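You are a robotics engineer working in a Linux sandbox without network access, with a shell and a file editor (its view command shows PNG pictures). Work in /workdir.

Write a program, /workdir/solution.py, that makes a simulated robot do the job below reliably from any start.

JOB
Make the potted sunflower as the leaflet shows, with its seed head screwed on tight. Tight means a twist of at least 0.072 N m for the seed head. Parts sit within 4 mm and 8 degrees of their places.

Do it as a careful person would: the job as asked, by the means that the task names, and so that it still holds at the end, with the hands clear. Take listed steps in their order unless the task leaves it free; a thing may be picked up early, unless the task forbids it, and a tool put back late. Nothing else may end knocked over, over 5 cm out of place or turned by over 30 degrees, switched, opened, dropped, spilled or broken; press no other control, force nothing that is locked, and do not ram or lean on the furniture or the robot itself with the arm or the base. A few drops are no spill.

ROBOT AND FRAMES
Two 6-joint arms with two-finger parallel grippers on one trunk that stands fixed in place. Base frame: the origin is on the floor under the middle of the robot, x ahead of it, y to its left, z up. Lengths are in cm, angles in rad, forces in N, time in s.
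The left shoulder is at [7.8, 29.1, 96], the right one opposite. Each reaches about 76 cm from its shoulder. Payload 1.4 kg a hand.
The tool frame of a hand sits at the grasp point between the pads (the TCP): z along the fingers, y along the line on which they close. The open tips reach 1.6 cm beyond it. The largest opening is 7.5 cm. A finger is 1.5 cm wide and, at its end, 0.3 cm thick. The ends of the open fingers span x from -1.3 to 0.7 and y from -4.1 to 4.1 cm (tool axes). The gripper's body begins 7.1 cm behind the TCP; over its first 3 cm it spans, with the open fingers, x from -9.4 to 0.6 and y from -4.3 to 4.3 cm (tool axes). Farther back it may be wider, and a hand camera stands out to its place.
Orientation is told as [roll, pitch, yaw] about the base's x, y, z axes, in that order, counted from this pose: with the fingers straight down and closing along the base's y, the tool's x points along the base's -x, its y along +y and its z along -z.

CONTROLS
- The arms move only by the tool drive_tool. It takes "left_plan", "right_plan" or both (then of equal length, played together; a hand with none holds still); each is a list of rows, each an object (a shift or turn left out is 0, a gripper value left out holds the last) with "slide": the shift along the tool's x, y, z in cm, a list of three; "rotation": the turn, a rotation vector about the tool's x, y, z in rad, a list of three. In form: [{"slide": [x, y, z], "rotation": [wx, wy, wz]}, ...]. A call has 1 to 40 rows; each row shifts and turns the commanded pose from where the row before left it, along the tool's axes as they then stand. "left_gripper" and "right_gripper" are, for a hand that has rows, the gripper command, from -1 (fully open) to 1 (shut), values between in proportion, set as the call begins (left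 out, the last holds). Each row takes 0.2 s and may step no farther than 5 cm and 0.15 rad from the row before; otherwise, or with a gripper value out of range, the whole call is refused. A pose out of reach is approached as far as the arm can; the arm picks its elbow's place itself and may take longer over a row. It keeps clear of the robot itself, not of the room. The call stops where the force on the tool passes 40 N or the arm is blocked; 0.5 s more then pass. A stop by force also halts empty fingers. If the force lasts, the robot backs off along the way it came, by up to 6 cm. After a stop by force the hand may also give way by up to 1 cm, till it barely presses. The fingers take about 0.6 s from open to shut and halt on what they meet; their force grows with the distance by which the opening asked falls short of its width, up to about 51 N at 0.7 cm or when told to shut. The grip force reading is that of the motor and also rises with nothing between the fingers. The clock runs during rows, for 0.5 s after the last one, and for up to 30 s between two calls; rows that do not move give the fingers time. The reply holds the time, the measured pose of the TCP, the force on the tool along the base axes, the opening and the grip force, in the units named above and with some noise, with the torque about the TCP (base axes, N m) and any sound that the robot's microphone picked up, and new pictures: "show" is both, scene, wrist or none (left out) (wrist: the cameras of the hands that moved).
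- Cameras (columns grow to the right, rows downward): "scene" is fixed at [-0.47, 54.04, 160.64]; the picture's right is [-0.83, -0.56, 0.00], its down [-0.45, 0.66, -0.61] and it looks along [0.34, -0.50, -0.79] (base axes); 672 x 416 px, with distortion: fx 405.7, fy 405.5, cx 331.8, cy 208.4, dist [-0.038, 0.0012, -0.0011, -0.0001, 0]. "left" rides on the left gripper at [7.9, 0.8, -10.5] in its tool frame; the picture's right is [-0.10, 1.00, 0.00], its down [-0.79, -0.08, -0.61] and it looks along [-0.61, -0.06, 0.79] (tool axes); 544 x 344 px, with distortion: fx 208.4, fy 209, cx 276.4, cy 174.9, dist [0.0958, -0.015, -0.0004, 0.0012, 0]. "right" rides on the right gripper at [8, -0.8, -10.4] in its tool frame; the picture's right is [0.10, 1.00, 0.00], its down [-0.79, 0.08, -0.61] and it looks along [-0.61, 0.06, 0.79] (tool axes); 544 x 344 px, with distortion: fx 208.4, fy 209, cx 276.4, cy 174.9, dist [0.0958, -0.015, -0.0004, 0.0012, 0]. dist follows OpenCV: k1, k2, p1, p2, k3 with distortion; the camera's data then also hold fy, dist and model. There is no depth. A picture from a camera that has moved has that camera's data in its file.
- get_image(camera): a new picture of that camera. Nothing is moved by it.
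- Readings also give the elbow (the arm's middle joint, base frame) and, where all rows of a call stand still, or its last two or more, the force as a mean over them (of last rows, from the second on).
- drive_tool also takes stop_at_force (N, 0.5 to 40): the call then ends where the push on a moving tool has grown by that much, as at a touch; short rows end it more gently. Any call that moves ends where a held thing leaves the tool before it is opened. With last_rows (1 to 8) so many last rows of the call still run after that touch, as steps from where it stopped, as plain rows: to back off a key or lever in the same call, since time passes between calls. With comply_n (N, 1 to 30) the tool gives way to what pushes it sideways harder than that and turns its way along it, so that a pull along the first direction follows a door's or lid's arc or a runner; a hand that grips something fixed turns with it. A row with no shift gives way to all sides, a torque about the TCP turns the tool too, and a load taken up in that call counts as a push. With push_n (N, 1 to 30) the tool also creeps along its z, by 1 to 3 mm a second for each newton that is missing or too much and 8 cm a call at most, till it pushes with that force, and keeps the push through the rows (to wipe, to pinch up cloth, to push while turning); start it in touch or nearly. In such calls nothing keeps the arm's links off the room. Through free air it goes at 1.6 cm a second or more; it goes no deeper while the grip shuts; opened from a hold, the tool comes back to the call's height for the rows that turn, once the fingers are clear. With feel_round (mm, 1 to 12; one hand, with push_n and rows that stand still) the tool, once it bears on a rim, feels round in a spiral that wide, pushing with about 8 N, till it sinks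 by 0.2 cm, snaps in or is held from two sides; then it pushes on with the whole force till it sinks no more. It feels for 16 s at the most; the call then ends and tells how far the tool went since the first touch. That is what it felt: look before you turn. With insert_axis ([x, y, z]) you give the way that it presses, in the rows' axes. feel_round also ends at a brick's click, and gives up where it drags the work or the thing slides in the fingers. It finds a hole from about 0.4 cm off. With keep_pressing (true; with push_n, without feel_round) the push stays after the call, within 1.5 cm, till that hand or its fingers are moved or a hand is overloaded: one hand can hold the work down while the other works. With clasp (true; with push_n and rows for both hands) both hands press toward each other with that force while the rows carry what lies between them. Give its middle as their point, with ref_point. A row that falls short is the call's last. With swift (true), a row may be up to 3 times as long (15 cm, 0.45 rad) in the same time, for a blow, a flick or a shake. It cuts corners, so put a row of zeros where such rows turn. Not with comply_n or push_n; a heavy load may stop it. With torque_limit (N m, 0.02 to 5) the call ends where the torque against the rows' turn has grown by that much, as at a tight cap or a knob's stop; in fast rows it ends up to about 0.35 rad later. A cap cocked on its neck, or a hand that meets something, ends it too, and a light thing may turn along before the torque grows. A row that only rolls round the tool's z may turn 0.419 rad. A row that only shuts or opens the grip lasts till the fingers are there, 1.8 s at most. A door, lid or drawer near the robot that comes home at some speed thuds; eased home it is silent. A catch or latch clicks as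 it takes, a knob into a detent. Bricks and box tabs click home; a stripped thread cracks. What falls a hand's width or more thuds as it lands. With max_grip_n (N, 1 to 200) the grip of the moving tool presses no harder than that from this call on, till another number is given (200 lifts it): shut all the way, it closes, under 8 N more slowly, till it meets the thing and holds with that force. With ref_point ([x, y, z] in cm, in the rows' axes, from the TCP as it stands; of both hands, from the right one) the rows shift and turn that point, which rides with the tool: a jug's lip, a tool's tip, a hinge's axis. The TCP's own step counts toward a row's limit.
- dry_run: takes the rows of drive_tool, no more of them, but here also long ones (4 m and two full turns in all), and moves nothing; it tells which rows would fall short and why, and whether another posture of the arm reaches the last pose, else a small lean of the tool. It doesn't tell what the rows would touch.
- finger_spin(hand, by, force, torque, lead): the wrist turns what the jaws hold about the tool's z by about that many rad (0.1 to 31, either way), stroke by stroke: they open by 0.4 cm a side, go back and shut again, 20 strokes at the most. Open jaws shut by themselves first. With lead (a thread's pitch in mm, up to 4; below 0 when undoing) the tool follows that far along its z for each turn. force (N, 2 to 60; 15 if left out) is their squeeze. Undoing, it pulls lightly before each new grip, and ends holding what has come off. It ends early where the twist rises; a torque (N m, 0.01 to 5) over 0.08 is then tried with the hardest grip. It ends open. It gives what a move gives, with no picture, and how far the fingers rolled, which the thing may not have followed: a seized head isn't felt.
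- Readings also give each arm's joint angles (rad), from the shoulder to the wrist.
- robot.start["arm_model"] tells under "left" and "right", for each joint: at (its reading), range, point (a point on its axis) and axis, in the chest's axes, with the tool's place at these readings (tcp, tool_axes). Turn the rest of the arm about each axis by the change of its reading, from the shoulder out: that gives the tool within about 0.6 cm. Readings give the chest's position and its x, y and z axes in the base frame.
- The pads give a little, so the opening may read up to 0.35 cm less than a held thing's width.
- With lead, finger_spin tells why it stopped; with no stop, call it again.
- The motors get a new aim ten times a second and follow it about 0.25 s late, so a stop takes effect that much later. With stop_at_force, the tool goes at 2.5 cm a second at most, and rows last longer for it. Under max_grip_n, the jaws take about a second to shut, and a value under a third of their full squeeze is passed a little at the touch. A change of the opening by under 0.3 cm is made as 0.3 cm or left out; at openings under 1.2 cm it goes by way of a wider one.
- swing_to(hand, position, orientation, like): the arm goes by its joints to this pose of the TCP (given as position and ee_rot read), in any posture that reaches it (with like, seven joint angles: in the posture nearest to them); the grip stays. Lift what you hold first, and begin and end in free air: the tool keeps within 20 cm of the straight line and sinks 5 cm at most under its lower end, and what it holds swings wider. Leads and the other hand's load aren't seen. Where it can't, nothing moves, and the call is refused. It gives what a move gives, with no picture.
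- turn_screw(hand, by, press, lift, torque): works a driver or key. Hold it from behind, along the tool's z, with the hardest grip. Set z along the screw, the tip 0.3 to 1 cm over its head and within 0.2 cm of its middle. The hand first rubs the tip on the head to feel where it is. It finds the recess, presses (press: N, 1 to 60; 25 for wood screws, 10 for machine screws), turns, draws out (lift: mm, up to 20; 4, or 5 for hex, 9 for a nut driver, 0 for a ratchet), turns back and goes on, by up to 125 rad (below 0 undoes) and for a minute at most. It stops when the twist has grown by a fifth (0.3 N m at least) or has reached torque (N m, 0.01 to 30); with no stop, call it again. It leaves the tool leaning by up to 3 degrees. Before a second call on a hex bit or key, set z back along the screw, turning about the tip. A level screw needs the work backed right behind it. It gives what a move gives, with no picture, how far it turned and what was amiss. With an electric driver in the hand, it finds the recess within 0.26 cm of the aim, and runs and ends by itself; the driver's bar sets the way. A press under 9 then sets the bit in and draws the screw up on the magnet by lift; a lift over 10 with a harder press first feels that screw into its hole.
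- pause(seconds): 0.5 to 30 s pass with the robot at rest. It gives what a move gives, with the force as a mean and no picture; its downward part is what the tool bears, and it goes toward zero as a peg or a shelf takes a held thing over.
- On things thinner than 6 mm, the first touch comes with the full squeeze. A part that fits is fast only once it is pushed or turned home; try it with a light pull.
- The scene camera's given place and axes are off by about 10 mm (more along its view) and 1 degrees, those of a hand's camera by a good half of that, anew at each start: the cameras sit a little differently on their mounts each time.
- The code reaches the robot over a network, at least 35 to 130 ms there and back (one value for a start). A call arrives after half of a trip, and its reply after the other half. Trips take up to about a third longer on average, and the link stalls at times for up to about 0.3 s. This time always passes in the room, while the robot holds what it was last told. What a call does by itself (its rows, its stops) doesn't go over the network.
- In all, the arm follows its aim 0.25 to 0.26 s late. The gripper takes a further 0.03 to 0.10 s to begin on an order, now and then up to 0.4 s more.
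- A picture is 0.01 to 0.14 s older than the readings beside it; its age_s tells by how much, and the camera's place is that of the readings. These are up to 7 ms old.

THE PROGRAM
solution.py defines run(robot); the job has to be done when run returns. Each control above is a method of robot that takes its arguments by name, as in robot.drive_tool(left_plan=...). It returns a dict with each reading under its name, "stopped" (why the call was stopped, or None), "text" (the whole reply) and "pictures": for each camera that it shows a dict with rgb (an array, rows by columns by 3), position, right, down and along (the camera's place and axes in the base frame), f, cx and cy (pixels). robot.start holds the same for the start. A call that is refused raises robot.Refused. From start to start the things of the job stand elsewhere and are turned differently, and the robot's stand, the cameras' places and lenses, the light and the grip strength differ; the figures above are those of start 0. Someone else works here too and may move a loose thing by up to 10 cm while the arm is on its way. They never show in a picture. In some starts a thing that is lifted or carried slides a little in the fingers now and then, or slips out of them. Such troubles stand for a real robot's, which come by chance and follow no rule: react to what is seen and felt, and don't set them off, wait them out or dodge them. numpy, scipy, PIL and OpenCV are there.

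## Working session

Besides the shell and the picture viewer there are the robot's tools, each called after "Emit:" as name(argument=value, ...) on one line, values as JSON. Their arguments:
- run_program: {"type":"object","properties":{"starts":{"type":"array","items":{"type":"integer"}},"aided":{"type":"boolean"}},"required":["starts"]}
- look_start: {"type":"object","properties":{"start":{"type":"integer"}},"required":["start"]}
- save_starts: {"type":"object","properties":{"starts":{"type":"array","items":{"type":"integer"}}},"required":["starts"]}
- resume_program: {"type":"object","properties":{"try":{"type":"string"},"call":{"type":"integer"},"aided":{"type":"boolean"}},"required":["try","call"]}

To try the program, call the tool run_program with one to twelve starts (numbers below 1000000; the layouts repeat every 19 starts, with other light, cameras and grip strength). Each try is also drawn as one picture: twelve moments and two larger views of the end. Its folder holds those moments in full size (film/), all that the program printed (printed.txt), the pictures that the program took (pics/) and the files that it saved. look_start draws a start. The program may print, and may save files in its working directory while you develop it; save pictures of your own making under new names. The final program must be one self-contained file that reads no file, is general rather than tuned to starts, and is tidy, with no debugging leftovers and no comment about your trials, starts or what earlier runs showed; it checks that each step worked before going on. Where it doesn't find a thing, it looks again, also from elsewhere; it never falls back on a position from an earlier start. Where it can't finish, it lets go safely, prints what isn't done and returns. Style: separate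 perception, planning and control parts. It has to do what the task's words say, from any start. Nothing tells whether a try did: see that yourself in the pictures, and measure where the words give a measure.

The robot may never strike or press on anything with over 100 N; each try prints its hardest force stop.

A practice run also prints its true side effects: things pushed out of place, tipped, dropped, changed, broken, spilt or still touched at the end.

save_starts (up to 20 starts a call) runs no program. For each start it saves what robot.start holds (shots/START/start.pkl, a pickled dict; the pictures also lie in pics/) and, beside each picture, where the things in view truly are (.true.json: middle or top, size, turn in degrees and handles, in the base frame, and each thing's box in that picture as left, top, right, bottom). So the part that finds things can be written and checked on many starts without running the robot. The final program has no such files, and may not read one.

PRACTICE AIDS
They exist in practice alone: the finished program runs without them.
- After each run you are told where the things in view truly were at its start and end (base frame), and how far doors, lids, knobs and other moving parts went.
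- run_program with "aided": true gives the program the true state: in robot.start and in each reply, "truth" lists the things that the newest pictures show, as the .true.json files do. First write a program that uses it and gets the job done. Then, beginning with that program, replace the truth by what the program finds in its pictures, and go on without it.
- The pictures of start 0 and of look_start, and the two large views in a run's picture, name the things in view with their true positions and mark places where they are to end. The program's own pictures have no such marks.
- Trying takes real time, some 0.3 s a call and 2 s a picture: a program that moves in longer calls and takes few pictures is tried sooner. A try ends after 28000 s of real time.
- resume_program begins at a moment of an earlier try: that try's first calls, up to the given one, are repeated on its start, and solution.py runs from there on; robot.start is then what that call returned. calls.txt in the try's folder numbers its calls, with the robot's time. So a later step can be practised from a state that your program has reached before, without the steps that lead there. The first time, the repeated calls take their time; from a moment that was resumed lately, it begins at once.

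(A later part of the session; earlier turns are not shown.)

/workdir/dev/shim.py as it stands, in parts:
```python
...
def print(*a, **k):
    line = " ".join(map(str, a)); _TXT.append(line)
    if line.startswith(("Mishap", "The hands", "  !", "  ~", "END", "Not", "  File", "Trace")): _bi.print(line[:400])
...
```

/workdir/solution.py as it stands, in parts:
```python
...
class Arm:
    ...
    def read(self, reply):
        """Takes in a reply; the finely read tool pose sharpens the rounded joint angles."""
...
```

```bash
cd /workdir; sed -n 1751,2171p solution.py
```

```text
                return None
            spin = wrap(yaw_of(mate) + twist - yaw_of(part), np.pi / 2) if kind is STEM else 0.0
            swing = turn(UP * spin) @ turn_onto(part[:3, 2], mate[:3, 2])
            leeway = (0.07 if kind is SEED_HEAD else 0.04) + 0.004 * attempt
            rise = self.hover(arm, part[:3, 3], apply(mate, height * UP) + offset, swing, 0.65,
                              within * (1 + 0.06 * attempt), leeway)
            if rise:
                return rise
        raise Trouble(f"the {kind.name} could not be lined up")

    def enter(self, arm, kind, height, within):
        """Sets the held part into, or over, the opening at this height of its mate; tells whether it sank in."""
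        for attempt, twist in enumerate((0.0, 0.1, -0.1, 0.21, -0.21) if kind is STEM else [0.0] * 11):
            offset = 0.06 * (attempt > 1) * (kind is not STEM) * level(2.4 * attempt) * np.sqrt(attempt)
            rise = self.line_up(arm, kind, height, within, offset, twist)
            if rise:
                self.body.dip(arm, self.scene.carried(arm)[:3, 3], rise + (0.75 if kind is SEED_HEAD else 0.9))
                self.sight()
            if 0.12 < height - self.height_of(arm, kind) < (0.3 if kind is SEED_HEAD else 0.5):
                self.body.dip(arm, self.scene.carried(arm)[:3, 3], 0.5)
                self.sight()
            if self.sunk_in(arm, kind, height):
                return True
            self.body.dip(arm, self.scene.carried(arm)[:3, 3], min(self.height_of(arm, kind) - height, 0) - 0.6)
        return False

    def swing(self, arm, grip, centre, start, end, free=False):
        """Turns a hand with this grip about the vertical through centre, from one yaw to another."""
        yaws = np.linspace(start, end, int(abs(end - start) / 0.1) + 2)[1:]
        path = arm.joints_for(np.array([upright(centre, yaw) @ grip for yaw in yaws]))
        if not self.body.drive({arm: path}, free):
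            raise Trouble(f"the {arm.name} hand was stopped in its turn")


# ==================================================================================== job

# places to look from: reach, azimuth, height, pitch, swivel
AT_WALL = ((32, 0.0, 104, 0.95, 0.45), (32, 0.0, 104, 0.95, -0.2))
SURVEY = ((24, 0.0, 100, 0.0, 0.0), (27, 0.65, 100, 0.15, 0.0), (34, 0.55, 100, 0.55, -0.55),
          (28, -0.25, 99, 0.4, 0.65))
ELSEWHERE = ((32, -0.5, 100, 0.35, 0.0), (42, 0.0, 100, 0.6, 0.0), (46, 0.3, 102, 0.8, 0.5),
             (22, 0.9, 98, -0.1, 0.3), (40, 1.0, 98, 0.3, 0.0))
PINCH_DEPTH = 2.8       # how far each fingertip is sent into the pot's side; the arms' give turns it into force
HANDY = 3.3             # the merit under which a part may better be moved aside first
TURNING_SQUEEZE = 7.0   # N
SCREWED_DOWN = 0.27     # how far over its seat the seed head may seem to be when it comes tight
TIGHT = 0.12            # N m; the twist to be felt, with a margin over the 0.072 asked for


class Job(Hands):
    """The steps of the leaflet, each with its checks."""

    def tour(self, places, opening):
        """Takes a picture with both hands from each of these places."""
        views = []
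        if any(abs(arm.opening - opening) > 0.2 for arm in self.body.arms):
            self.body.set_opening({arm: opening for arm in self.body.arms})
        for place in places:
            self.body.travel({arm: [arm.joints_for(station(arm, *place))] for arm in self.body.arms})
            views += self.look_both().values()
        return views

    def calibrate(self, places):
        """Calibrates both arms by their fingers, the boards and the pot.

        Gives the pictures from these places, or None if those things were not clearly seen.
        """
        arms, scene = self.body.arms, self.scene
        close_views = self.tour(AT_WALL, FULL_OPENING) + self.tour(AT_WALL[-1:], 0.0)
        views = self.tour(places, 0.0)
        if not all([calibrate_fingers(arm, [view for view in close_views + views if view.arm is arm]) for arm in arms]):
            return None
        calibrate_arms(arms, views)
        boards, pot = calibrate_arms(arms, views), search(POT, views, scene.may_hold)
        if boards is None or pot is None:
            return None
        scene.boards, scene.seen[POT] = list(boards), pot
        return views

    def survey(self):
        """Looks over the bench and finds all things."""
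        body, scene = self.body, self.scene
        for arm in body.arms:
            if arm.pose[2, 3] < 98:
                body.slide(arm, hand_frame([*arm.pose[:2, 3], 100], 0.0, 0.35), 2.0)
        views = self.calibrate(SURVEY) or self.calibrate(ELSEWHERE[:2] + SURVEY) or self.calibrate(SURVEY[::-1])
        if not views:
            raise Trouble("the fingers, the boards and the pot were not all clearly seen")
        scene.keep_off_leaflet()
        places = list(ELSEWHERE)
        for kind in [kind for kind in SEATS if not self.seek(kind, views)]:
            self.find(kind, views, places)
        if STEM in scene.seen and stands(STEM, scene.seen[STEM].pose):
            scene.fixtures.append((scene.seen[STEM].pose, (1.1, 1.1), 0.0, 2.7))

    def seek(self, kind, views):
        """Searches the pictures for a loose thing and notes where it is; tells whether it was found."""
        scene = self.scene
        if kind is not POT:
            for view in views:
                view.hide(inverse(view.camera) @ scene.seen[POT].pose, POT.pieces)
        sighting = search(kind, views, scene.may_hold)
        if sighting and kind is POT:
            scene.move_plant(sighting.point - scene.seen[POT].point)
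        elif sighting:
            scene.seen[kind] = sighting
            scene.settle(kind)
        return sighting is not None

    def find(self, kind, views, places):
        """Looks for a loose thing over the whole bench, from more and more places; tells whether it was found."""
        while len(views) < 3 or not self.seek(kind, views):
            if not places:
                return False
            place = places.pop(0)
            for arm in self.body.arms:
                q, room, _ = self.planner.rate(arm, station(arm, *place)[None])
                if room[0] > 2 and arm not in self.scene.held:
                    self.go(arm, q[0])
                    views.append(self.body.look(arm))
        return True

    def clear_hands(self):
        """Takes both hands home.  A part that is on the plant is left there; any other stays in the hand."""
        scene = self.scene
        for arm in sorted(self.body.arms, key=lambda arm: self.planner.clearance(arm, arm.q[None])[0]):
            slipped = arm.held_width is None and scene.held.pop(arm, None)  # it may still be caught in the fingers
            cramped = self.planner.clearance(arm, arm.q[None])[0] < 1.5
            if arm in scene.held and not scene.on_plant(scene.held[arm][0], scene.carried(arm)):
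                self.shift(arm, 2.0 * cramped * UP)
            elif arm in scene.held or cramped or slipped:
                self.let_go(arm)
            self.rest(arm)

    def face_plant(self, kind):
        """Brings both cameras to see the plant where this part belongs."""
        point = self.scene.seen[POT].point + (STEM_SEAT + (8 if kind is STEM else (SEATS[kind] + STEM_LENGTH) / 2)) * UP
        for arm in self.body.arms:
            self.watch(self.body.other(arm), point, 0.25)

    def review_plant(self, kind, sought):
        """Measures the plant anew from close by; tells whether this part, if it is sought, is on it."""
        self.face_plant(kind)
        views = self.look_both()
        found = sought and self.see_on_plant(kind, views)
        if not found:
            self.sight(views=views)
            found = sought and self.see_on_plant(kind, views)
        self.rest(*self.body.arms)
        return found

    def take_stock(self, kind):
        """After a mishap: finds the pot, the plant and this part anew."""
        scene, arms = self.scene, self.body.arms
        self.clear_hands()
        views, places = [], list(SURVEY + ELSEWHERE)
        if not self.find(POT, views, places):
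            raise Trouble("the pot is nowhere to be seen")
        before = None if kind in scene.built else scene.seen.pop(kind, None)
        was_on_plant = before and scene.on_plant(kind, before.pose)
        known = kind in scene.built or scene.held or not was_on_plant and self.find(kind, views, [])
        self.rest(*arms)
        if scene.built or not known:
            known = self.review_plant(kind, sought=not known) or known
        if not (known or self.find(kind, views, places)):
            scene.misses.clear()
            raise Trouble(f"the {kind.name} is nowhere to be seen")
        now = scene.seen.get(kind)
        if before and now and length(now.point - before.point) < 1 and angle_between(now.axis, before.axis) < 0.2:
            now.pose = frame(turn_onto(now.axis, before.axis) @ now.pose[:3, :3], now.point)
        self.rest(*arms)

    def measure_pot(self):
        """Measures the pot and the yaw of its square hole from close by."""
        views = []
        for arm in self.body.arms:
            if arm not in self.scene.held:
                self.go(arm, self.planner.overlook(arm, self.scene.seen[POT].point + SOIL_HEIGHT * UP, 19))
                views.append(self.body.look(arm))
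                self.rest(arm)
        pot = measure(POT, views, self.scene.seen[POT].pose, doubt(2, 0.3, 0.005, 0.005), (30, 20, 12, 8, 5, 3))
        if pot.support < SURE:
            raise Trouble("the pot is not where it should be")
        tries = [measure(POT_HOLE, views, upright(pot.point, yaw), doubt(0.3, 0.3, 0.005, 0.2), (4, 3, 2, 2))
                 for yaw in np.arange(4) * np.pi / 8]
        best = max(tries, key=lambda sighting: sighting.support)
        self.scene.seen[POT] = Sighting(upright([*best.point[:2], TABLE], yaw_of(best.pose)), best.covariance)

    def pull_pot(self, pull, pinches):
        """Draws the pot along between the fingertips of both hands."""
        body, scene = self.body, self.scene

        def poses(shift, out):
            return {arm: shifted(pinch, scene.seen[POT].point + shift + [0, arm.side * out, 0])
                    for arm, pinch in pinches.items()}

        def slide(starts, goals, free):
            body.drive({arm: arm.joints_for(between(starts[arm], goals[arm], 0.6)) for arm in goals}, free)

        for arm, ready in poses(0, 2.2).items():
            self.go_to(arm, ready)
        self.sight()
        drawn = pull + 0.6 * unit(pull)
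        slide({arm: arm.pose for arm in pinches}, poses(0, -PINCH_DEPTH), False)
        slide(poses(0, -PINCH_DEPTH), poses(drawn, -PINCH_DEPTH), False)
        slide({arm: arm.pose for arm in pinches}, poses(drawn + UP, 3.0), True)
        scene.move_plant(pull)
        self.rest(*body.arms)

    def fetch_pot(self, kind):
        """Brings the pot, if need be, to where both arms reach over the top of the stem."""
        scene, planner = self.scene, self.planner
        if not (scene.held or scene.built and planner.reach_to(scene.seen[POT].point) < 51):
            pull, pinches = planner.pull()
            if length(pull) > 1.5:
                self.pull_pot(pull, pinches)
                if scene.built:
                    self.take_stock(kind)
        if not scene.built:
            self.measure_pot()

    def take(self, kind):
        """Picks up a part so that it can be carried to its seat, after laying it elsewhere if that takes it."""
        planner, scene = self.planner, self.scene
        merit, arm, grip = planner.way_to_seat(kind, scene.seen[kind].pose)
        if merit < HANDY and not (scene.on_plant(kind, scene.seen[kind].pose) or stands(kind, scene.seen[kind].pose)):
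            other_merit, mover, first_grip, pose = planner.way_aside(kind)
            if other_merit + 1.5 > merit:
                self.grasp(mover, kind, first_grip)
                self.lift_off(mover)
                self.set_down(mover, pose @ inverse(scene.held[mover][1]))
                scene.settle(kind)
                merit, arm, grip = planner.way_to_seat(kind, scene.seen[kind].pose)
        if arm is None:
            raise Trouble(f"neither hand can take the {kind.name} to its seat")
        self.grasp(arm, kind, grip)
        if not scene.on_plant(kind, scene.carried(arm)):
            self.lift_off(arm)
        return arm

    def present(self, arm, kind):
        """Holds a part over the plant, and brings the other hand's camera to watch."""
        planner, scene = self.planner, self.scene
        grip, yaw, points = inverse(scene.held[arm][1]), yaw_of(scene.carried(arm)), planner.seat_track(kind)
        if not scene.on_plant(kind, scene.carried(arm)):
            yaw, merit = planner.carrying(arm, kind, grip)
            if not np.isfinite(merit):
                self.put_away(arm)
                raise Trouble(f"the {kind.name} could not be carried to its seat as it was held")
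            self.go_to(arm, upright(points[0], yaw) @ grip)
        track = [upright(point, yaw) @ grip for point in points]
        if kind is SEED_HEAD:
            track += [upright(points[1], yaw) @ grip for yaw in planner.sweep(arm, grip, points[1])[::3]]
        self.watch(arm, points[0] - (1 if kind is STEM else 2) * UP, 0.5 if kind is STEM else 0.1, track)

    def find_hole(self, arm):
        """Sets the stem's square foot into the pot's hole; after a fall the foot may be turned any way in the hand."""
        lead_in = entry_height(STEM) - 0.3
        for _ in range(4):
            if self.height_of(arm, STEM) < lead_in - 0.4 or self.enter(arm, STEM, lead_in, 0.09):
                return
            self.scene.held[arm] = STEM, self.scene.held[arm][1] @ upright(0.0, np.pi / 6)
            self.rest(self.body.other(arm))
            self.present(arm, STEM)
        raise Trouble("the stem would not go in")

    def plant_stem(self, arm):
        """Works the stem's foot into the pot's hole and down to the bottom."""
        self.find_hole(arm)
        twists, before = [0.0, 0.09, -0.18, 0.27, -0.36, 0.47, -0.58, 0.29], np.inf
        while twists:
            height = self.height_of(arm, STEM)
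            if height < 0.45:
                return
            twist = twists.pop(0) if height > before - 0.3 else 0.0
            self.place(arm, STEM, max(height - 1.3, -0.3), twist)
            self.sight()
            before = height

    def thread_on(self, arm, kind):
        """Passes a part's bore over the stem's tip, and for the leaves over its shoulder, down toward the seat."""
        steps = {STEM_LENGTH: 0.15, STEM_SHOULDER: 0.055} if kind is LEAVES else {STEM_LENGTH: 0.05}
        for step, within in steps.items():
            if step < STEM_LENGTH and self.height_of(arm, kind) > step + 1:
                self.place(arm, kind, step + 0.7)
            if self.height_of(arm, kind) > step - 0.25 and not self.enter(arm, kind, step, within):
                raise Trouble(f"the {kind.name} would not go on the stem")
        if kind is SEED_HEAD:
            self.start_thread(arm)
        else:
            self.place(arm, kind, SEATS[kind] + (1.6 if kind is LEAVES else 0.2))

    def start_thread(self, arm):
        """Turns the seed head onto its thread as far as the hand goes."""
        head, stem = self.scene.carried(arm), self.scene.seen[STEM]
        centre = np.r_[(stem.point + head[:3, 3])[:2] / 2, head[2, 3] - 0.1]
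        grip = inverse(upright(head[:3, 3], yaw_of(head))) @ arm.pose
        yaws = self.planner.sweep(arm, grip, centre)
        if len(yaws):
            start = yaws.mean() + wrap(yaw_of(head) - yaws.mean())
            self.swing(arm, grip, centre, start, min(yaws[-1], start))

    def seated(self, kind):
        """Whether a part was last seen down on its seat; for the seed head, on its thread."""
        room = {SEED_HEAD: THREAD_START - SEATS[SEED_HEAD] + 0.25, LEAVES: 0.7}.get(kind, 0.35)
        seen = self.scene.seen[kind]
        return self.scene.over_seat(kind, seen.pose) < room and seen.tilt < 0.14

    def add(self, kind):
        """Puts one part in its place."""
        scene = self.scene
        if not (kind in scene.seen or scene.held):
            raise Trouble(f"the {kind.name} was not seen")
        if scene.held or not self.seated(kind):
            if scene.held or not scene.on_plant(kind, scene.seen[kind].pose):
                self.fetch_pot(kind)
            arm = next(iter(scene.held)) if scene.held else self.take(kind)
            if kind is STEM and inverse(scene.held[arm][1])[2, 3] < STEM_FLANGE:
                arm = self.pass_on(arm)
            self.present(arm, kind)
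            self.plant_stem(arm) if kind is STEM else self.thread_on(arm, kind)
            yaw = yaw_of(inverse(scene.mate(kind)) @ scene.carried(arm))
            self.let_go(arm)
            if not (self.see_on_plant(kind, self.look_both(), yaw) and self.seated(kind)):
                raise Trouble(f"the {kind.name} is not seen on its seat")
            self.rest(arm, self.body.other(arm))
        scene.built.append(kind)

    def tighten(self, kind):
        """Screws the seed head down, stroke by stroke, till the twist is felt."""
        body, scene, planner = self.body, self.scene, self.planner
        self.fetch_pot(kind)
        centre = scene.seen[kind].point
        grips = [shifted(grip_frame(kind, 0.0, pitch), -0.3 * UP) for pitch in (0.5, 0.6)]
        yaws, arm, grip = max(((planner.sweep(arm, grip, centre), arm, grip) for grip in grips for arm in body.arms),
                              key=lambda way: len(way[0]) - 0.01 * length(way[1].base - centre))
        if len(yaws) < 5:
            raise Trouble("neither hand has room to turn the seed head")
        body.set_opening({arm: 5.5})
        self.go_to(arm, upright(centre + 3 * UP, yaws.mean()) @ grip)
        self.watch(arm, centre, 0.1, [upright(centre, yaw) @ grip for yaw in yaws[::3]])
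        self.sight()
        body.slide(arm, upright(scene.seen[kind].point + UP, yaws.mean()) @ grip, 0.5)
        self.swing(arm, grip, scene.seen[kind].point + 0.6 * UP, yaws.mean(), yaws[0], free=True)
        marks, free_twists = np.linspace(yaws[0], yaws[-1], 5), []
        for _ in range(int(40 / (yaws[0] - yaws[-1]))):
            for _ in range(4):
                self.sight()
                centre = scene.seen[kind].point
                goal = upright(centre, yaws[0]) @ grip
                miss = goal[:3, 3] - arm.pose[:3, 3]
                if length(miss[:2]) < 0.4 and abs(miss[2]) < 0.25:
                    break
                body.slide(arm, goal, 0.5)
            body.set_opening({arm: 0.0}, TURNING_SQUEEZE)
            down = scene.over_seat(kind, scene.seen[kind].pose) < SCREWED_DOWN
            for start, end in zip(marks, marks[1:]):
                self.swing(arm, grip, centre - 0.15 * UP, start, end)
                friction = np.clip(np.median(free_twists), 0, 0.2) if len(free_twists) > 3 else 0.05
                if down and arm.moment[2] - friction > 0.75 * TIGHT and body.feel(arm, 5)[1, 2] - friction > TIGHT:
                    self.let_go(arm)
                    self.sight()
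                    self.rest(arm, body.other(arm))
                    return
                free_twists.append(arm.moment[2])
            body.ease(arm)
            body.set_opening({arm: 5.5})
            self.swing(arm, grip, centre, yaws[-1], yaws[0], free=True)
        raise Trouble("the seed head did not come tight")

    def inspect(self):
        """Checks, by the last look at the finished plant, that every part sits in its place."""
        for kind in SEATS:
            if not self.seated(kind):
                raise Trouble(f"the {kind.name} does not seem to sit in its place")

    def persist(self, step, kind):
        """Does a step with a part; after a mishap it takes stock and tries again, after three with a new grip."""
        with_this_grip = 0
        for attempt in range(10):
            try:
                if attempt:
                    self.take_stock(kind)
                with_this_grip = (with_this_grip + 1) % 3 if self.scene.held else 0
                if self.scene.held and not with_this_grip:
                    self.put_away(*self.scene.held)
                return step(kind)
            except MISHAPS as trouble:
                print(f"Mishap: {trouble}.")
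        raise Trouble(f"it kept going wrong with the {kind.name}")

    def stand_down(self):
        """Lays down what is held and takes the hands clear."""
        for _ in range(3):
            try:
                self.clear_hands()
                for arm in list(self.scene.held):
                    self.put_away(arm)
                return
            except MISHAPS as trouble:
                print(f"The hands are not clear yet: {trouble}.")

    def steps(self):
        steps = {"finding the things": self.survey}
        steps.update({f"fitting the {kind.name}": partial(self.persist, self.add, kind) for kind in SEATS})
        steps["screwing the seed head tight"] = partial(self.persist, self.tighten, SEED_HEAD)
        steps["the last check"] = self.inspect
        return steps


def run(robot):
    job = Job(robot)
    steps = job.steps()
    for count, step in enumerate(steps.values()):
        try:
            step()
        except Exception as trouble:  # whatever went wrong, the hands must let go safely
            job.stand_down()
            print(f"Stopped: {trouble}. Not done: {', '.join(list(steps)[count:])}.")
            return
    print("The sunflower is built and its seed head is tight.")
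```

```bash
cd /workdir; python3 - <<'E'
import ast,re,collections
src=open('solution.py').read()
t=ast.parse(src)
defs=[]
for n in ast.walk(t):
    if isinstance(n,(ast.FunctionDef,ast.ClassDef)): defs.append(n.name)
for n in t.body:
    if isinstance(n,ast.Assign):
        for x in n.targets:
            for y in ast.walk(x):
                if isinstance(y,ast.Name): defs.append(y.id)
    if isinstance(n,(ast.Import,ast.ImportFrom)):
        for a in n.names: defs.append(a.asname or a.name)
used=collections.Counter()
for n in ast.walk(t):
    if isinstance(n,ast.Name) and isinstance(n.ctx,ast.Load): used[n.id]+=1
    if isinstance(n,ast.Attribute) and isinstance(n.ctx,ast.Load): used[n.attr]+=1
print("unused:",[d for d in defs if not used[d] and not d.startswith('__')])
# attributes stored but never loaded
st=set(n.attr for n in ast.walk(t) if isinstance(n,ast.Attribute) and isinstance(n.ctx,ast.Store))
print("attrs never read:",[a for a in st if not used[a]])
# unused locals / args, undefined names
import builtins, symtable
g=set(defs)|set(dir(builtins))
for f in ast.walk(t):
    if isinstance(f,ast.FunctionDef):
        stores=set(n.id for n in ast.walk(f) if isinstance(n,ast.Name) and isinstance(n.ctx,ast.Store))
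        loads=set(n.id for n in ast.walk(f) if isinstance(n,ast.Name) and isinstance(n.ctx,ast.Load))
        args=set(a.arg for a in f.args.args)
        u=[s for s in (stores|args) if s not in loads and s not in('_','self')]
        if u: print(f.name,f.lineno,u)
def walk(tab):
    for s in tab.get_symbols():
        if s.is_global() and s.is_referenced() and s.get_name() not in g: print("undefined",tab.get_name(),s.get_name())
    for c in tab.get_children(): walk(c)
walk(symtable.symtable(src,'s','exec'))
E
```

```text
unused: ['run']
attrs never read: []
undefined top piece
```

```bash
cd /workdir; cp solution.py dev/final_052.py; md5sum solution.py; python3 -c "import solution; print(solution.run)"; rm -rf __pycache__
```

```text
d97052a01c82b9a97f748cde8114f5ac  solution.py
<function run at 0x7efd0f727c40>
```

Emit:
run_program(starts=[400,401,402,403,404,405,406,407,408,409,410,411])

```text
start 400: the program ran to its end; ended at 794 s after 503 calls; force stops 0; side effects: none; picture: runs/052_start400/film.png
truly, at the start (base frame, cm): plaster-filled flower pot middle [55.5, 7.5, 79.4], turned 14.0 degrees; sunflower stem middle [54.0, -25.0, 85.6], turned -87.0 degrees; leaf pair middle [39.2, -27.3, 76.7], turned -59.0 degrees; calyx middle [37.2, 34.0, 76.2], turned 30.0 degrees; large petal ring middle [50.3, 32.1, 76.7], turned 103.0 degrees; small petal ring middle [53.9, -18.3, 76.6], turned 0.0 degrees; seed head middle [37.2, 18.7, 76.6], turned -43.0 degrees; petal board middle [47.3, 30.4, 75.7], turned -90.0 degrees; glue gun plug middle [35.8, -50.0, 60.0], turned -90.0 degrees; stem board middle [49.1, -16.3, 76.7], turned -87.0 degrees
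truly, at the end (base frame, cm): plaster-filled flower pot middle [42.4, 4.1, 79.4], turned 4.0 degrees; sunflower stem middle [42.3, 4.0, 90.4], turned -86.0 degrees; leaf pair middle [42.3, 4.0, 90.2], turned 29.0 degrees; calyx middle [42.3, 4.1, 95.7], turned 4.0 degrees; large petal ring middle [42.3, 4.1, 97.1], turned 108.0 degrees; small petal ring middle [42.3, 4.1, 98.6], turned 165.0 degrees; seed head middle [42.3, 4.0, 100.2], turned -64.0 degrees; petal board middle [47.3, 30.4, 75.7], turned -90.0 degrees; stem board middle [49.0, -16.3, 76.7], turned -87.0 degrees
Mishap: the plant, or what is held, is not where it should be.
The sunflower is built and its seed head is tight.

start 401: the program ran to its end; ended at 745 s after 460 calls; force stops 0; side effects: none; picture: runs/052_start401/film.png
truly, at the start (base frame, cm): plaster-filled flower pot middle [42.7, -10.3, 79.4], turned -105.0 degrees; sunflower stem middle [37.7, -43.9, 85.6], turned -102.0 degrees; leaf pair middle [27.6, -27.8, 76.9], turned 61.0 degrees; calyx middle [37.1, 10.6, 76.4], turned -87.0 degrees; large petal ring middle [34.5, 30.5, 76.6], turned -123.0 degrees; small petal ring middle [42.2, -36.3, 76.6], turned 1.0 degrees; seed head middle [27.9, 3.7, 76.4], turned -139.0 degrees; petal board middle [32.2, 18.9, 75.7], turned -87.0 degrees; stem board middle [35.1, -34.2, 76.7], turned -102.0 degrees; green floral tape roll middle [51.0, 29.5, 75.6], turned -90.0 degrees; sunflower leaflet middle [63.3, -9.9, 87.0], turned -86.0 degrees; glue gun plug middle [20.8, -65.0, 60.0], turned -90.0 degrees
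truly, at the end (base frame, cm): plaster-filled flower pot middle [34.5, -6.1, 79.4], turned -105.0 degrees; sunflower stem middle [34.5, -6.2, 90.4], turned -108.0 degrees; leaf pair middle [34.5, -6.1, 90.2], turned 17.0 degrees; calyx middle [34.5, -6.2, 95.7], turned -81.0 degrees; large petal ring middle [34.5, -6.2, 97.1], turned 154.0 degrees; small petal ring middle [34.5, -6.2, 98.6], turned 64.0 degrees; seed head middle [34.5, -6.2, 100.2], turned -149.0 degrees; stem board middle [35.1, -34.2, 76.7], turned -102.0 degrees; petal board middle [32.2, 18.9, 75.7], turned -87.0 degrees; spare glue stick middle [47.5, 42.0, 75.3], turned -86.0 degrees; green floral tape roll middle [51.0, 29.5, 75.6], turned -90.0 degrees
The sunflower is built and its seed head is tight.

start 402: the program ran to its end; ended at 749 s after 495 calls; force stops 0; side effects: none; picture: runs/052_start402/film.png
truly, at the start (base frame, cm): plaster-filled flower pot middle [50.0, -3.7, 79.4], turned 121.0 degrees; sunflower stem middle [48.2, -41.5, 85.6], turned -100.0 degrees; leaf pair middle [38.6, -22.7, 76.9], turned -123.0 degrees; calyx middle [48.7, 16.0, 76.4], turned -82.0 degrees; large petal ring middle [35.3, 31.3, 76.6], turned -159.0 degrees; small petal ring middle [52.9, -28.2, 76.6], turned 168.0 degrees; seed head middle [35.2, 17.5, 76.7], turned 108.0 degrees; petal board middle [43.1, 23.9, 75.7], turned -82.0 degrees; stem board middle [45.3, -31.8, 76.7], turned -100.0 degrees; glue gun plug middle [30.8, -60.0, 60.0], turned -90.0 degrees; green floral tape roll middle [61.0, 34.5, 75.6], turned -90.0 degrees
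truly, at the end (base frame, cm): plaster-filled flower pot middle [41.2, -0.6, 79.4], turned 123.0 degrees; sunflower stem middle [41.2, -0.6, 90.4], turned -61.0 degrees; leaf pair middle [41.2, -0.6, 90.2], turned -101.0 degrees; calyx middle [41.2, -0.7, 95.7], turned 4.0 degrees; large petal ring middle [41.2, -0.7, 97.1], turned -96.0 degrees; small petal ring middle [41.1, -0.6, 98.6], turned 129.0 degrees; seed head middle [41.2, -0.7, 100.2], turned 60.0 degrees; petal board middle [43.2, 23.8, 75.7], turned -82.0 degrees; stem board middle [45.3, -31.8, 76.7], turned -100.0 degrees; spare glue stick middle [57.5, 47.0, 75.3], turned -86.0 degrees; green floral tape roll middle [61.0, 34.5, 75.6], turned -90.0 degrees
The sunflower is built and its seed head is tight.

start 403: the program ran to its end; ended at 817 s after 514 calls; force stops 0; side effects: none; picture: runs/052_start403/film.png
truly, at the start (base frame, cm): plaster-filled flower pot middle [38.2, 4.3, 79.4], turned -103.0 degrees; sunflower stem middle [40.5, -28.5, 85.6], turned -88.0 degrees; leaf pair middle [22.4, -10.5, 76.1], turned 99.0 degrees; calyx middle [40.0, 18.4, 76.4], turned -16.0 degrees; large petal ring middle [37.0, 42.7, 76.6], turned 92.0 degrees; small petal ring middle [36.3, -19.3, 76.6], turned 11.0 degrees; seed head middle [23.9, 36.0, 76.5], turned 95.0 degrees; stem board middle [35.7, -19.6, 76.7], turned -88.0 degrees; tan rubber band middle [60.1, -45.1, 75.1]; white stamen bunch middle [64.9, -42.7, 75.7], turned -90.0 degrees; green stem wire middle [63.9, -48.1, 75.1], turned -90.0 degrees; green pipe cleaner middle [72.6, -33.2, 75.3]; small lilac petal middle [69.5, -36.2, 76.3], turned -90.0 degrees; large lilac petal middle [71.2,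 -45.7, 76.6], turned -91.0 degrees; petal board middle [34.6, 31.0, 75.7], turned -89.0 degrees; lilac offcut middle [75.8, -31.5, 75.5], turned -90.0 degrees
truly, at the end (base frame, cm): plaster-filled flower pot middle [38.2, 4.3, 79.4], turned -103.0 degrees; sunflower stem middle [38.2, 4.3, 90.4], turned -106.0 degrees; leaf pair middle [38.2, 4.3, 90.2], turned 65.0 degrees; large petal ring middle [38.2, 4.3, 97.1], turned 39.0 degrees; small petal ring middle [38.2, 4.4, 98.6], turned 66.0 degrees; seed head middle [38.2, 4.3, 100.2], turned 20.0 degrees; petal board middle [34.6, 31.0, 75.7], turned -89.0 degrees; stem board middle [35.7, -19.6, 76.7], turned -88.0 degrees; green floral tape roll middle [51.0, 44.5, 75.6], turned -90.0 degrees; spare glue stick middle [47.5, 57.0, 75.3], turned -86.0 degrees; tan rubber band middle [60.1, -45.1, 75.1]; pliers middle [54.8, 54.8, 75.8], turned -80.0 degrees
truly, parts that move: desk lamp switch slides from 0 (shut) to 2 (open) mm: -0 at the start, -0 to -0 on the way, -0 at the end
The sunflower is built and its seed head is tight.

start 404: the program ran to its end; ended at 883 s after 539 calls; force stops 0; side effects: none; picture: runs/052_start404/film.png
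truly, at the start (base frame, cm): plaster-filled flower pot middle [43.0, -4.0, 79.4], turned 20.0 degrees; sunflower stem middle [38.0, -39.6, 85.6], turned -83.0 degrees; leaf pair middle [30.0, -30.2, 76.9], turned 178.0 degrees; calyx middle [24.4, 19.4, 76.4], turned -32.0 degrees; large petal ring middle [37.3, 28.3, 76.7], turned 175.0 degrees; small petal ring middle [23.1, -21.0, 76.6], turned 107.0 degrees; seed head middle [26.1, 5.7, 76.4], turned -125.0 degrees; petal board middle [33.3, 20.5, 75.7], turned -90.0 degrees; stem board middle [32.4, -31.2, 76.7], turned -83.0 degrees; green floral tape roll middle [51.0, 34.5, 75.6], turned -90.0 degrees; sunflower leaflet middle [63.6, -4.9, 87.0], turned -86.0 degrees
truly, at the end (base frame, cm): plaster-filled flower pot middle [39.3, -2.0, 79.4], turned 20.0 degrees; sunflower stem middle [39.3, -2.0, 90.4], turned 17.0 degrees; leaf pair middle [39.3, -2.0, 90.2], turned -85.0 degrees; calyx middle [39.3, -2.0, 95.7], turned -71.0 degrees; large petal ring middle [39.4, -2.0, 97.1], turned 146.0 degrees; small petal ring middle [39.3, -2.1, 98.6], turned -137.0 degrees; seed head middle [39.3, -2.0, 100.2], turned -178.0 degrees; stem board middle [32.4, -31.2, 76.7], turned -83.0 degrees; petal board middle [33.3, 20.5, 75.7], turned -90.0 degrees; green floral tape roll middle [51.0, 34.5, 75.6], turned -90.0 degrees; spare glue stick middle [47.5, 47.0, 75.3], turned -86.0 degrees; pliers middle [54.8, 44.8, 75.8], turned -80.0 degrees
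Mishap: the calyx is not seen on its seat.
The sunflower is built and its seed head is tight.

start 405: the program ran to its end; ended at 818 s after 531 calls; force stops 0; side effects: none; picture: runs/052_start405/film.png
truly, at the start (base frame, cm): plaster-filled flower pot middle [47.5, 1.5, 79.4], turned -90.0 degrees; sunflower stem middle [49.2, -29.8, 85.6], turned -81.0 degrees; leaf pair middle [38.4, -34.3, 76.9], turned 58.0 degrees; calyx middle [41.9, 17.8, 76.4], turned 16.0 degrees; large petal ring middle [36.8, 39.6, 76.7], turned 144.0 degrees; small petal ring middle [43.1, -10.6, 76.6], turned 174.0 degrees; seed head middle [32.4, 2.9, 75.9], turned -114.0 degrees; petal board middle [39.7, 30.9, 75.7], turned -90.0 degrees; stem board middle [43.3, -21.6, 76.7], turned -81.0 degrees; glue gun plug middle [25.8, -55.0, 60.0], turned -90.0 degrees; green floral tape roll middle [56.0, 39.5, 75.6], turned -90.0 degrees
truly, at the end (base frame, cm): plaster-filled flower pot middle [42.2, 1.4, 79.4], turned -114.0 degrees; sunflower stem middle [42.2, 1.4, 90.4], turned -117.0 degrees; leaf pair middle [42.2, 1.3, 90.2], turned 69.0 degrees; calyx middle [42.3, 1.4, 95.7], turned 1.0 degrees; large petal ring middle [42.3, 1.3, 97.1], turned 70.0 degrees; small petal ring middle [42.3, 1.3, 98.6], turned -125.0 degrees; seed head middle [42.2, 1.4, 100.2], turned 174.0 degrees; petal board middle [39.7, 30.9, 75.7], turned -90.0 degrees; stem board middle [43.3, -21.6, 76.7], turned -81.0 degrees; green floral tape roll middle [56.0, 39.5, 75.6], turned -90.0 degrees; spare glue stick middle [52.5, 52.0, 75.3], turned -86.0 degrees
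The sunflower is built and its seed head is tight.

start 406: the program ran to its end; ended at 762 s after 468 calls; force stops 0; side effects: none; picture: runs/052_start406/film.png
truly, at the start (base frame, cm): plaster-filled flower pot middle [61.1, 2.6, 79.4], turned -83.0 degrees; sunflower stem middle [50.9, -36.4, 85.6], turned -99.0 degrees; leaf pair middle [38.7, -37.1, 76.9], turned -126.0 degrees; calyx middle [56.9, 14.0, 76.4], turned 93.0 degrees; large petal ring middle [47.6, 38.4, 76.6], turned 96.0 degrees; small petal ring middle [45.7, -14.0, 76.6], turned -109.0 degrees; seed head middle [38.9, 11.3, 76.6], turned -100.0 degrees; petal board middle [48.3, 25.5, 75.7], turned -90.0 degrees; stem board middle [47.9, -26.8, 76.7], turned -99.0 degrees; glue gun plug middle [35.8, -55.0, 60.0], turned -90.0 degrees
truly, at the end (base frame, cm): plaster-filled flower pot middle [42.6, -0.1, 79.4], turned -85.0 degrees; sunflower stem middle [42.6, -0.1, 90.4], turned -88.0 degrees; leaf pair middle [42.6, -0.1, 90.2], turned -79.0 degrees; calyx middle [42.6, -0.1, 95.7], turned -109.0 degrees; large petal ring middle [42.6, -0.1, 97.1], turned -146.0 degrees; small petal ring middle [42.6, -0.1, 98.6], turned -112.0 degrees; seed head middle [42.6, -0.1, 100.2], turned -122.0 degrees; stem board middle [47.9, -26.8, 76.7], turned -99.0 degrees; petal board middle [48.3, 25.5, 75.7], turned -90.0 degrees
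The sunflower is built and its seed head is tight.

start 407: the program ran to its end; ended at 805 s after 515 calls; force stops 0; side effects: none; picture: runs/052_start407/film.png
truly, at the start (base frame, cm): plaster-filled flower pot middle [44.8, -4.4, 79.4], turned -100.0 degrees; sunflower stem middle [37.8, -36.5, 85.6], turned -90.0 degrees; leaf pair middle [36.7, -42.2, 76.5], turned -178.0 degrees; calyx middle [38.0, 7.7, 76.4], turned 165.0 degrees; large petal ring middle [23.9, 31.2, 76.6], turned 72.0 degrees; small petal ring middle [42.0, -22.2, 76.6], turned 112.0 degrees; seed head middle [26.4, 14.8, 76.7], turned 140.0 degrees; petal board middle [31.1, 20.3, 75.7], turned -90.0 degrees; stem board middle [33.3, -27.5, 76.7], turned -90.0 degrees; glue gun plug middle [20.8, -60.0, 60.0], turned -90.0 degrees; sunflower leaflet middle [63.1, -5.2, 87.0], turned -89.0 degrees; green floral tape roll middle [51.0, 34.5, 75.6], turned -90.0 degrees; tan rubber band middle [60.1, -55.1, 75.1]
truly, at the end (base frame, cm): plaster-filled flower pot middle [34.1, -6.3, 79.4], turned -113.0 degrees; sunflower stem middle [34.1, -6.3, 90.4], turned -116.0 degrees; leaf pair middle [34.2, -6.3, 90.2], turned -129.0 degrees; calyx middle [34.1, -6.3, 95.7], turned 115.0 degrees; large petal ring middle [34.1, -6.3, 97.1], turned -47.0 degrees; small petal ring middle [34.1, -6.3, 98.6], turned 138.0 degrees; seed head middle [34.1, -6.3, 100.2], turned 17.0 degrees; stem board middle [33.3, -27.5, 76.7], turned -90.0 degrees; petal board middle [31.1, 20.3, 75.7], turned -90.0 degrees; green floral tape roll middle [51.0, 34.5, 75.6], turned -90.0 degrees; spare glue stick middle [47.5, 47.0, 75.3], turned -86.0 degrees; pliers middle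 [54.8, 44.8, 75.8], turned -80.0 degrees
The sunflower is built and its seed head is tight.

start 408: the program ran to its end; ended at 809 s after 505 calls; force stops 0; side effects: none; picture: runs/052_start408/film.png
truly, at the start (base frame, cm): plaster-filled flower pot middle [49.3, 4.6, 79.4], turned 92.0 degrees; sunflower stem middle [48.5, -28.8, 85.6], turned -102.0 degrees; leaf pair middle [47.8, -22.5, 76.9], turned -18.0 degrees; calyx middle [50.5, 24.5, 76.4], turned -179.0 degrees; large petal ring middle [35.7, 34.7, 76.6], turned 161.0 degrees; small petal ring middle [40.0, -10.5, 76.6], turned 129.0 degrees; seed head middle [39.0, 16.2, 75.9], turned 145.0 degrees; petal board middle [43.7, 32.1, 75.7], turned -95.0 degrees; stem board middle [45.9, -19.1, 76.7], turned -102.0 degrees; glue gun plug middle [30.8, -50.0, 60.0], turned -90.0 degrees; green floral tape roll middle [61.0, 44.5, 75.6], turned -90.0 degrees
truly, at the end (base frame, cm): plaster-filled flower pot middle [39.6, 3.7, 79.4], turned 94.0 degrees; sunflower stem middle [39.6, 3.7, 90.4], turned -89.0 degrees; leaf pair middle [39.5, 3.7, 90.2], turned 14.0 degrees; large petal ring middle [39.6, 3.7, 97.1], turned -171.0 degrees; small petal ring middle [39.5, 3.7, 98.6], turned -60.0 degrees; seed head middle [39.6, 3.7, 100.2], turned 143.0 degrees; petal board middle [43.7, 32.1, 75.7], turned -95.0 degrees; stem board middle [45.9, -19.1, 76.7], turned -102.0 degrees
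Mishap: the leaf pair is not where it was.
The sunflower is built and its seed head is tight.

start 409: the program ran to its end; ended at 762 s after 494 calls; force stops 0; side effects: none; picture: runs/052_start409/film.png
truly, at the start (base frame, cm): plaster-filled flower pot middle [53.6, -1.7, 79.4], turned 105.0 degrees; sunflower stem middle [54.0, -38.9, 85.6], turned -74.0 degrees; leaf pair middle [51.2, -31.5, 76.9], turned -130.0 degrees; calyx middle [47.8, 12.0, 76.4], turned -90.0 degrees; large petal ring middle [39.6, 35.3, 76.4], turned 116.0 degrees; small petal ring middle [54.2, -17.6, 76.4], turned -79.0 degrees; seed head middle [40.2, 13.8, 76.7], turned -22.0 degrees; petal board middle [43.3, 20.5, 75.7], turned -90.0 degrees; stem board middle [47.2, -31.5, 76.7], turned -74.0 degrees; glue gun plug middle [30.8, -60.0, 60.0], turned -90.0 degrees; green floral tape roll middle [61.0, 34.5, 75.6], turned -90.0 degrees
truly, at the end (base frame, cm): plaster-filled flower pot middle [40.4, -2.5, 79.4], turned 104.0 degrees; sunflower stem middle [40.3, -2.5, 90.4], turned 10.0 degrees; leaf pair middle [40.3, -2.5, 90.2], turned -102.0 degrees; calyx middle [40.3, -2.5, 95.7], turned -104.0 degrees; large petal ring middle [40.3, -2.5, 97.1], turned 63.0 degrees; small petal ring middle [40.3, -2.5, 98.6], turned -12.0 degrees; seed head middle [40.3, -2.5, 100.2], turned -54.0 degrees; stem board middle [47.2, -31.5, 76.7], turned -74.0 degrees; petal board middle [43.3, 20.5, 75.7], turned -90.0 degrees; spare glue stick middle [57.5, 47.0, 75.3], turned -86.0 degrees; green floral tape roll middle [61.0, 34.5, 75.6], turned -90.0 degrees
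The sunflower is built and its seed head is tight.

start 410: the program ran to its end; ended at 813 s after 513 calls; force stops 0; side effects: none; picture: runs/052_start410/film.png
truly, at the start (base frame, cm): plaster-filled flower pot middle [45.6, -9.8, 79.4], turned -93.0 degrees; sunflower stem middle [35.0, -47.5, 85.6], turned -93.0 degrees; leaf pair middle [23.5, -44.5, 76.9], turned -178.0 degrees; calyx middle [37.1, 2.5, 76.4], turned 42.0 degrees; large petal ring middle [27.2, 22.6, 76.6], turned -75.0 degrees; small petal ring middle [31.2, -34.2, 76.6], turned 73.0 degrees; seed head middle [40.6, 19.8, 76.7], turned 57.0 degrees; petal board middle [33.2, 14.2, 75.7], turned -87.0 degrees; stem board middle [31.0, -38.2, 76.7], turned -93.0 degrees; sunflower leaflet middle [63.9, -9.8, 87.0], turned -84.0 degrees; green floral tape roll middle [51.0, 29.5, 75.6], turned -90.0 degrees
truly, at the end (base frame, cm): plaster-filled flower pot middle [34.5, -7.7, 79.4], turned -103.0 degrees; sunflower stem middle [34.5, -7.7, 90.4], turned -15.0 degrees; leaf pair middle [34.4, -7.7, 90.2], turned -53.0 degrees; calyx middle [34.5, -7.7, 95.7], turned 66.0 degrees; large petal ring middle [34.5, -7.7, 97.1], turned -53.0 degrees; small petal ring middle [34.5, -7.7, 98.6], turned 154.0 degrees; seed head middle [34.5, -7.7, 100.2], turned -21.0 degrees; stem board middle [31.0, -38.2, 76.7], turned -93.0 degrees; petal board middle [33.2, 14.2, 75.7], turned -87.0 degrees; pliers middle [54.8, 39.8, 75.8], turned -80.0 degrees
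truly, parts that move: glue gun trigger turns from 0 (shut) to 22 (open) degrees: -0 at the start, -0 to -0 on the way, -0 at the end
The sunflower is built and its seed head is tight.

start 411: the program ran to its end; ended at 762 s after 464 calls; force stops 0; side effects: none; picture: runs/052_start411/film.png
truly, at the start (base frame, cm): plaster-filled flower pot middle [49.2, 3.8, 79.4], turned 4.0 degrees; sunflower stem middle [46.2, -33.2, 85.6], turned -84.0 degrees; leaf pair middle [27.5, -27.6, 76.1], turned -101.0 degrees; calyx middle [29.0, 29.9, 76.4], turned 92.0 degrees; large petal ring middle [41.8, 38.9, 76.6], turned 83.0 degrees; small petal ring middle [45.3, -23.8, 76.6], turned -69.0 degrees; seed head middle [27.5, 20.0, 76.7], turned -47.0 degrees; petal board middle [37.5, 25.9, 75.7], turned -91.0 degrees; stem board middle [40.8, -24.7, 76.7], turned -84.0 degrees; glue gun plug middle [25.8, -55.0, 60.0], turned -90.0 degrees; green floral tape roll middle [56.0, 39.5, 75.6], turned -90.0 degrees
truly, at the end (base frame, cm): plaster-filled flower pot middle [40.6, 0.9, 79.4], turned 3.0 degrees; sunflower stem middle [40.6, 0.9, 90.4], turned -90.0 degrees; leaf pair middle [40.6, 0.9, 90.2], turned -145.0 degrees; calyx middle [40.6, 0.8, 95.7], turned -167.0 degrees; large petal ring middle [40.6, 0.8, 97.1], turned 84.0 degrees; small petal ring middle [40.6, 0.8, 98.6], turned 84.0 degrees; seed head middle [40.6, 0.9, 100.2], turned -69.0 degrees; petal board middle [37.5, 25.8, 75.7], turned -91.0 degrees; stem board middle [40.8, -24.7, 76.7], turned -84.0 degrees; green floral tape roll middle [56.0, 39.5, 75.6], turned -90.0 degrees; spare glue stick middle [52.5, 52.0, 75.3], turned -86.0 degrees
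truly, parts that move: desk lamp switch slides from 0 (shut) to 2 (open) mm: -0 at the start, -0 to -0 on the way, -0 at the end
The sunflower is built and its seed head is tight.
```

View /workdir/runs/052_start408/film.png

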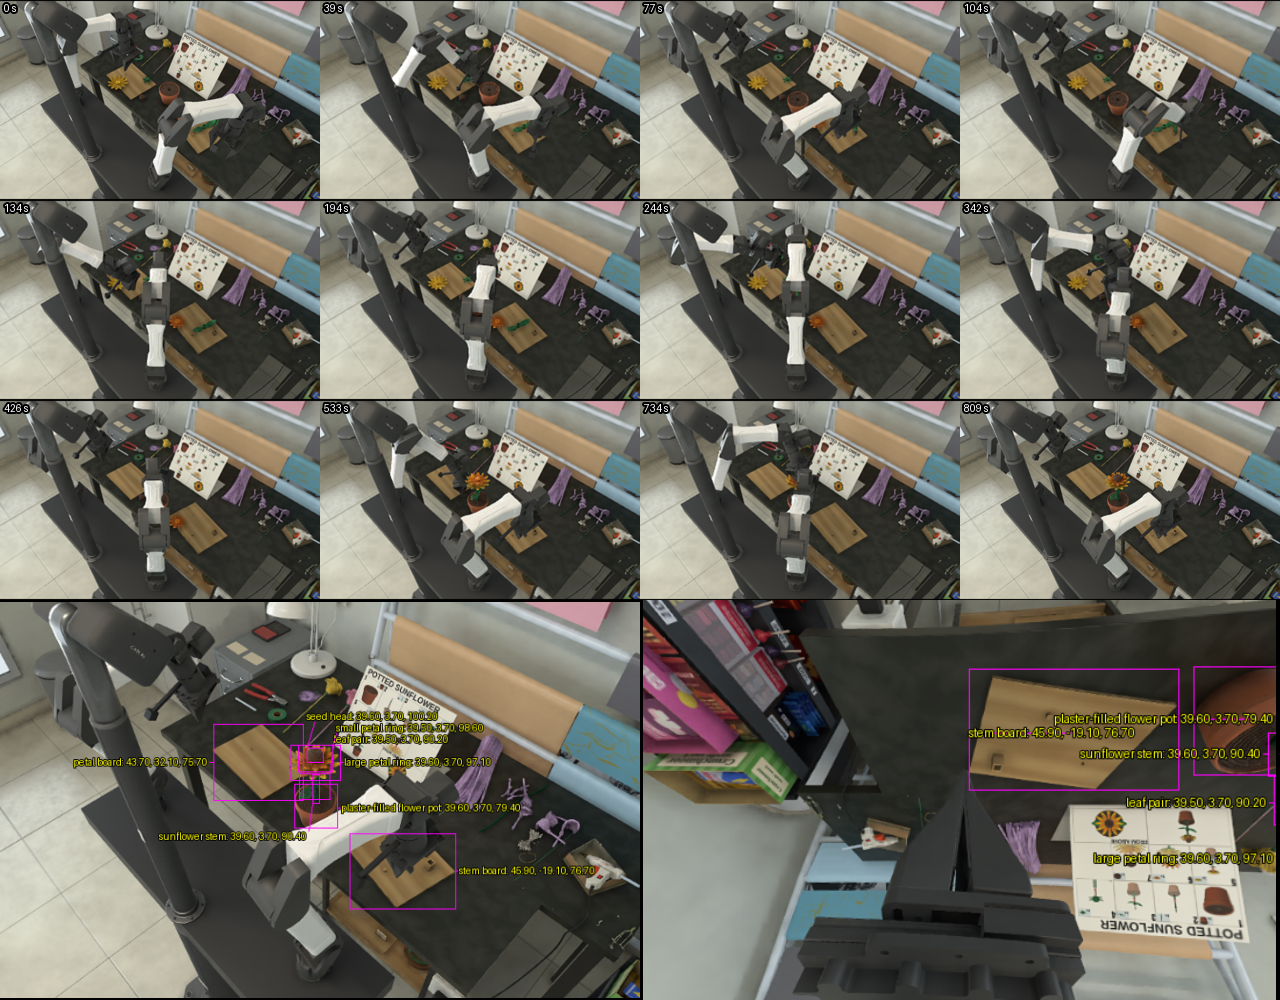

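```bash
cd /workdir/runs/052_start400; ls; ls film; ls pics | wc -l; ls pics | tail -8; tail -22 calls.txt | cut -c1-260
```

```text
calls.txt
film
film.png
pics
printed.txt
solution.py
00_0s.png
01_38s.png
02_76s.png
03_104s.png
04_142s.png
05_182s.png
06_260s.png
07_326s.png
08_405s.png
09_508s.png
10_709s.png
11_794s.png
358
529_left.json
529_left.png
530_right.json
530_right.png
546_left.json
546_left.png
547_right.json
547_right.png
482 762.1 s get_image
483 762.2 s get_image
484 765.3 s drive_tool
485 767.3 s drive_tool
486 769.1 s drive_tool
487 769.8 s drive_tool
488 770.6 s drive_tool
489 771.4 s drive_tool
490 772.1 s drive_tool
491 773.9 s drive_tool
492 774.7 s drive_tool
493 775.4 s drive_tool
494 776.2 s drive_tool
495 777.0 s drive_tool
496 778.0 s drive_tool
497 779.5 s drive_tool
498 782.1 s drive_tool
499 782.1 s get_image
500 782.2 s get_image
501 787.5 s drive_tool
502 789.3 s drive_tool
503 793.9 s drive_tool
```

```bash
cd /workdir/runs; python3 - <<'E'
import glob,cv2,numpy as np,json,os
tiles=[]
for s in range(400,412):
    d=f'052_start{s}/pics'
    fs=sorted(glob.glob(d+'/*.png'),key=lambda f:int(os.path.basename(f).split('_')[0]))[-2:]
    best=None
    for f in fs:
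        im=cv2.imread(f); hsv=cv2.cvtColor(im,cv2.COLOR_BGR2HSV)
        g=((hsv[...,0]>50)&(hsv[...,0]<85)&(hsv[...,1]>90)).sum()
        if best is None or g>best[0]: best=(g,im,f)
    im=cv2.rotate(best[1],cv2.ROTATE_180)
    cv2.putText(im,str(s),(6,26),0,0.9,(255,255,255),2)
    tiles.append(im)
cv2.imwrite('/workdir/dev/ends_052.png',np.vstack([np.hstack(tiles[i:i+3]) for i in range(0,12,3)]))
E
```

```text
(no output)
```

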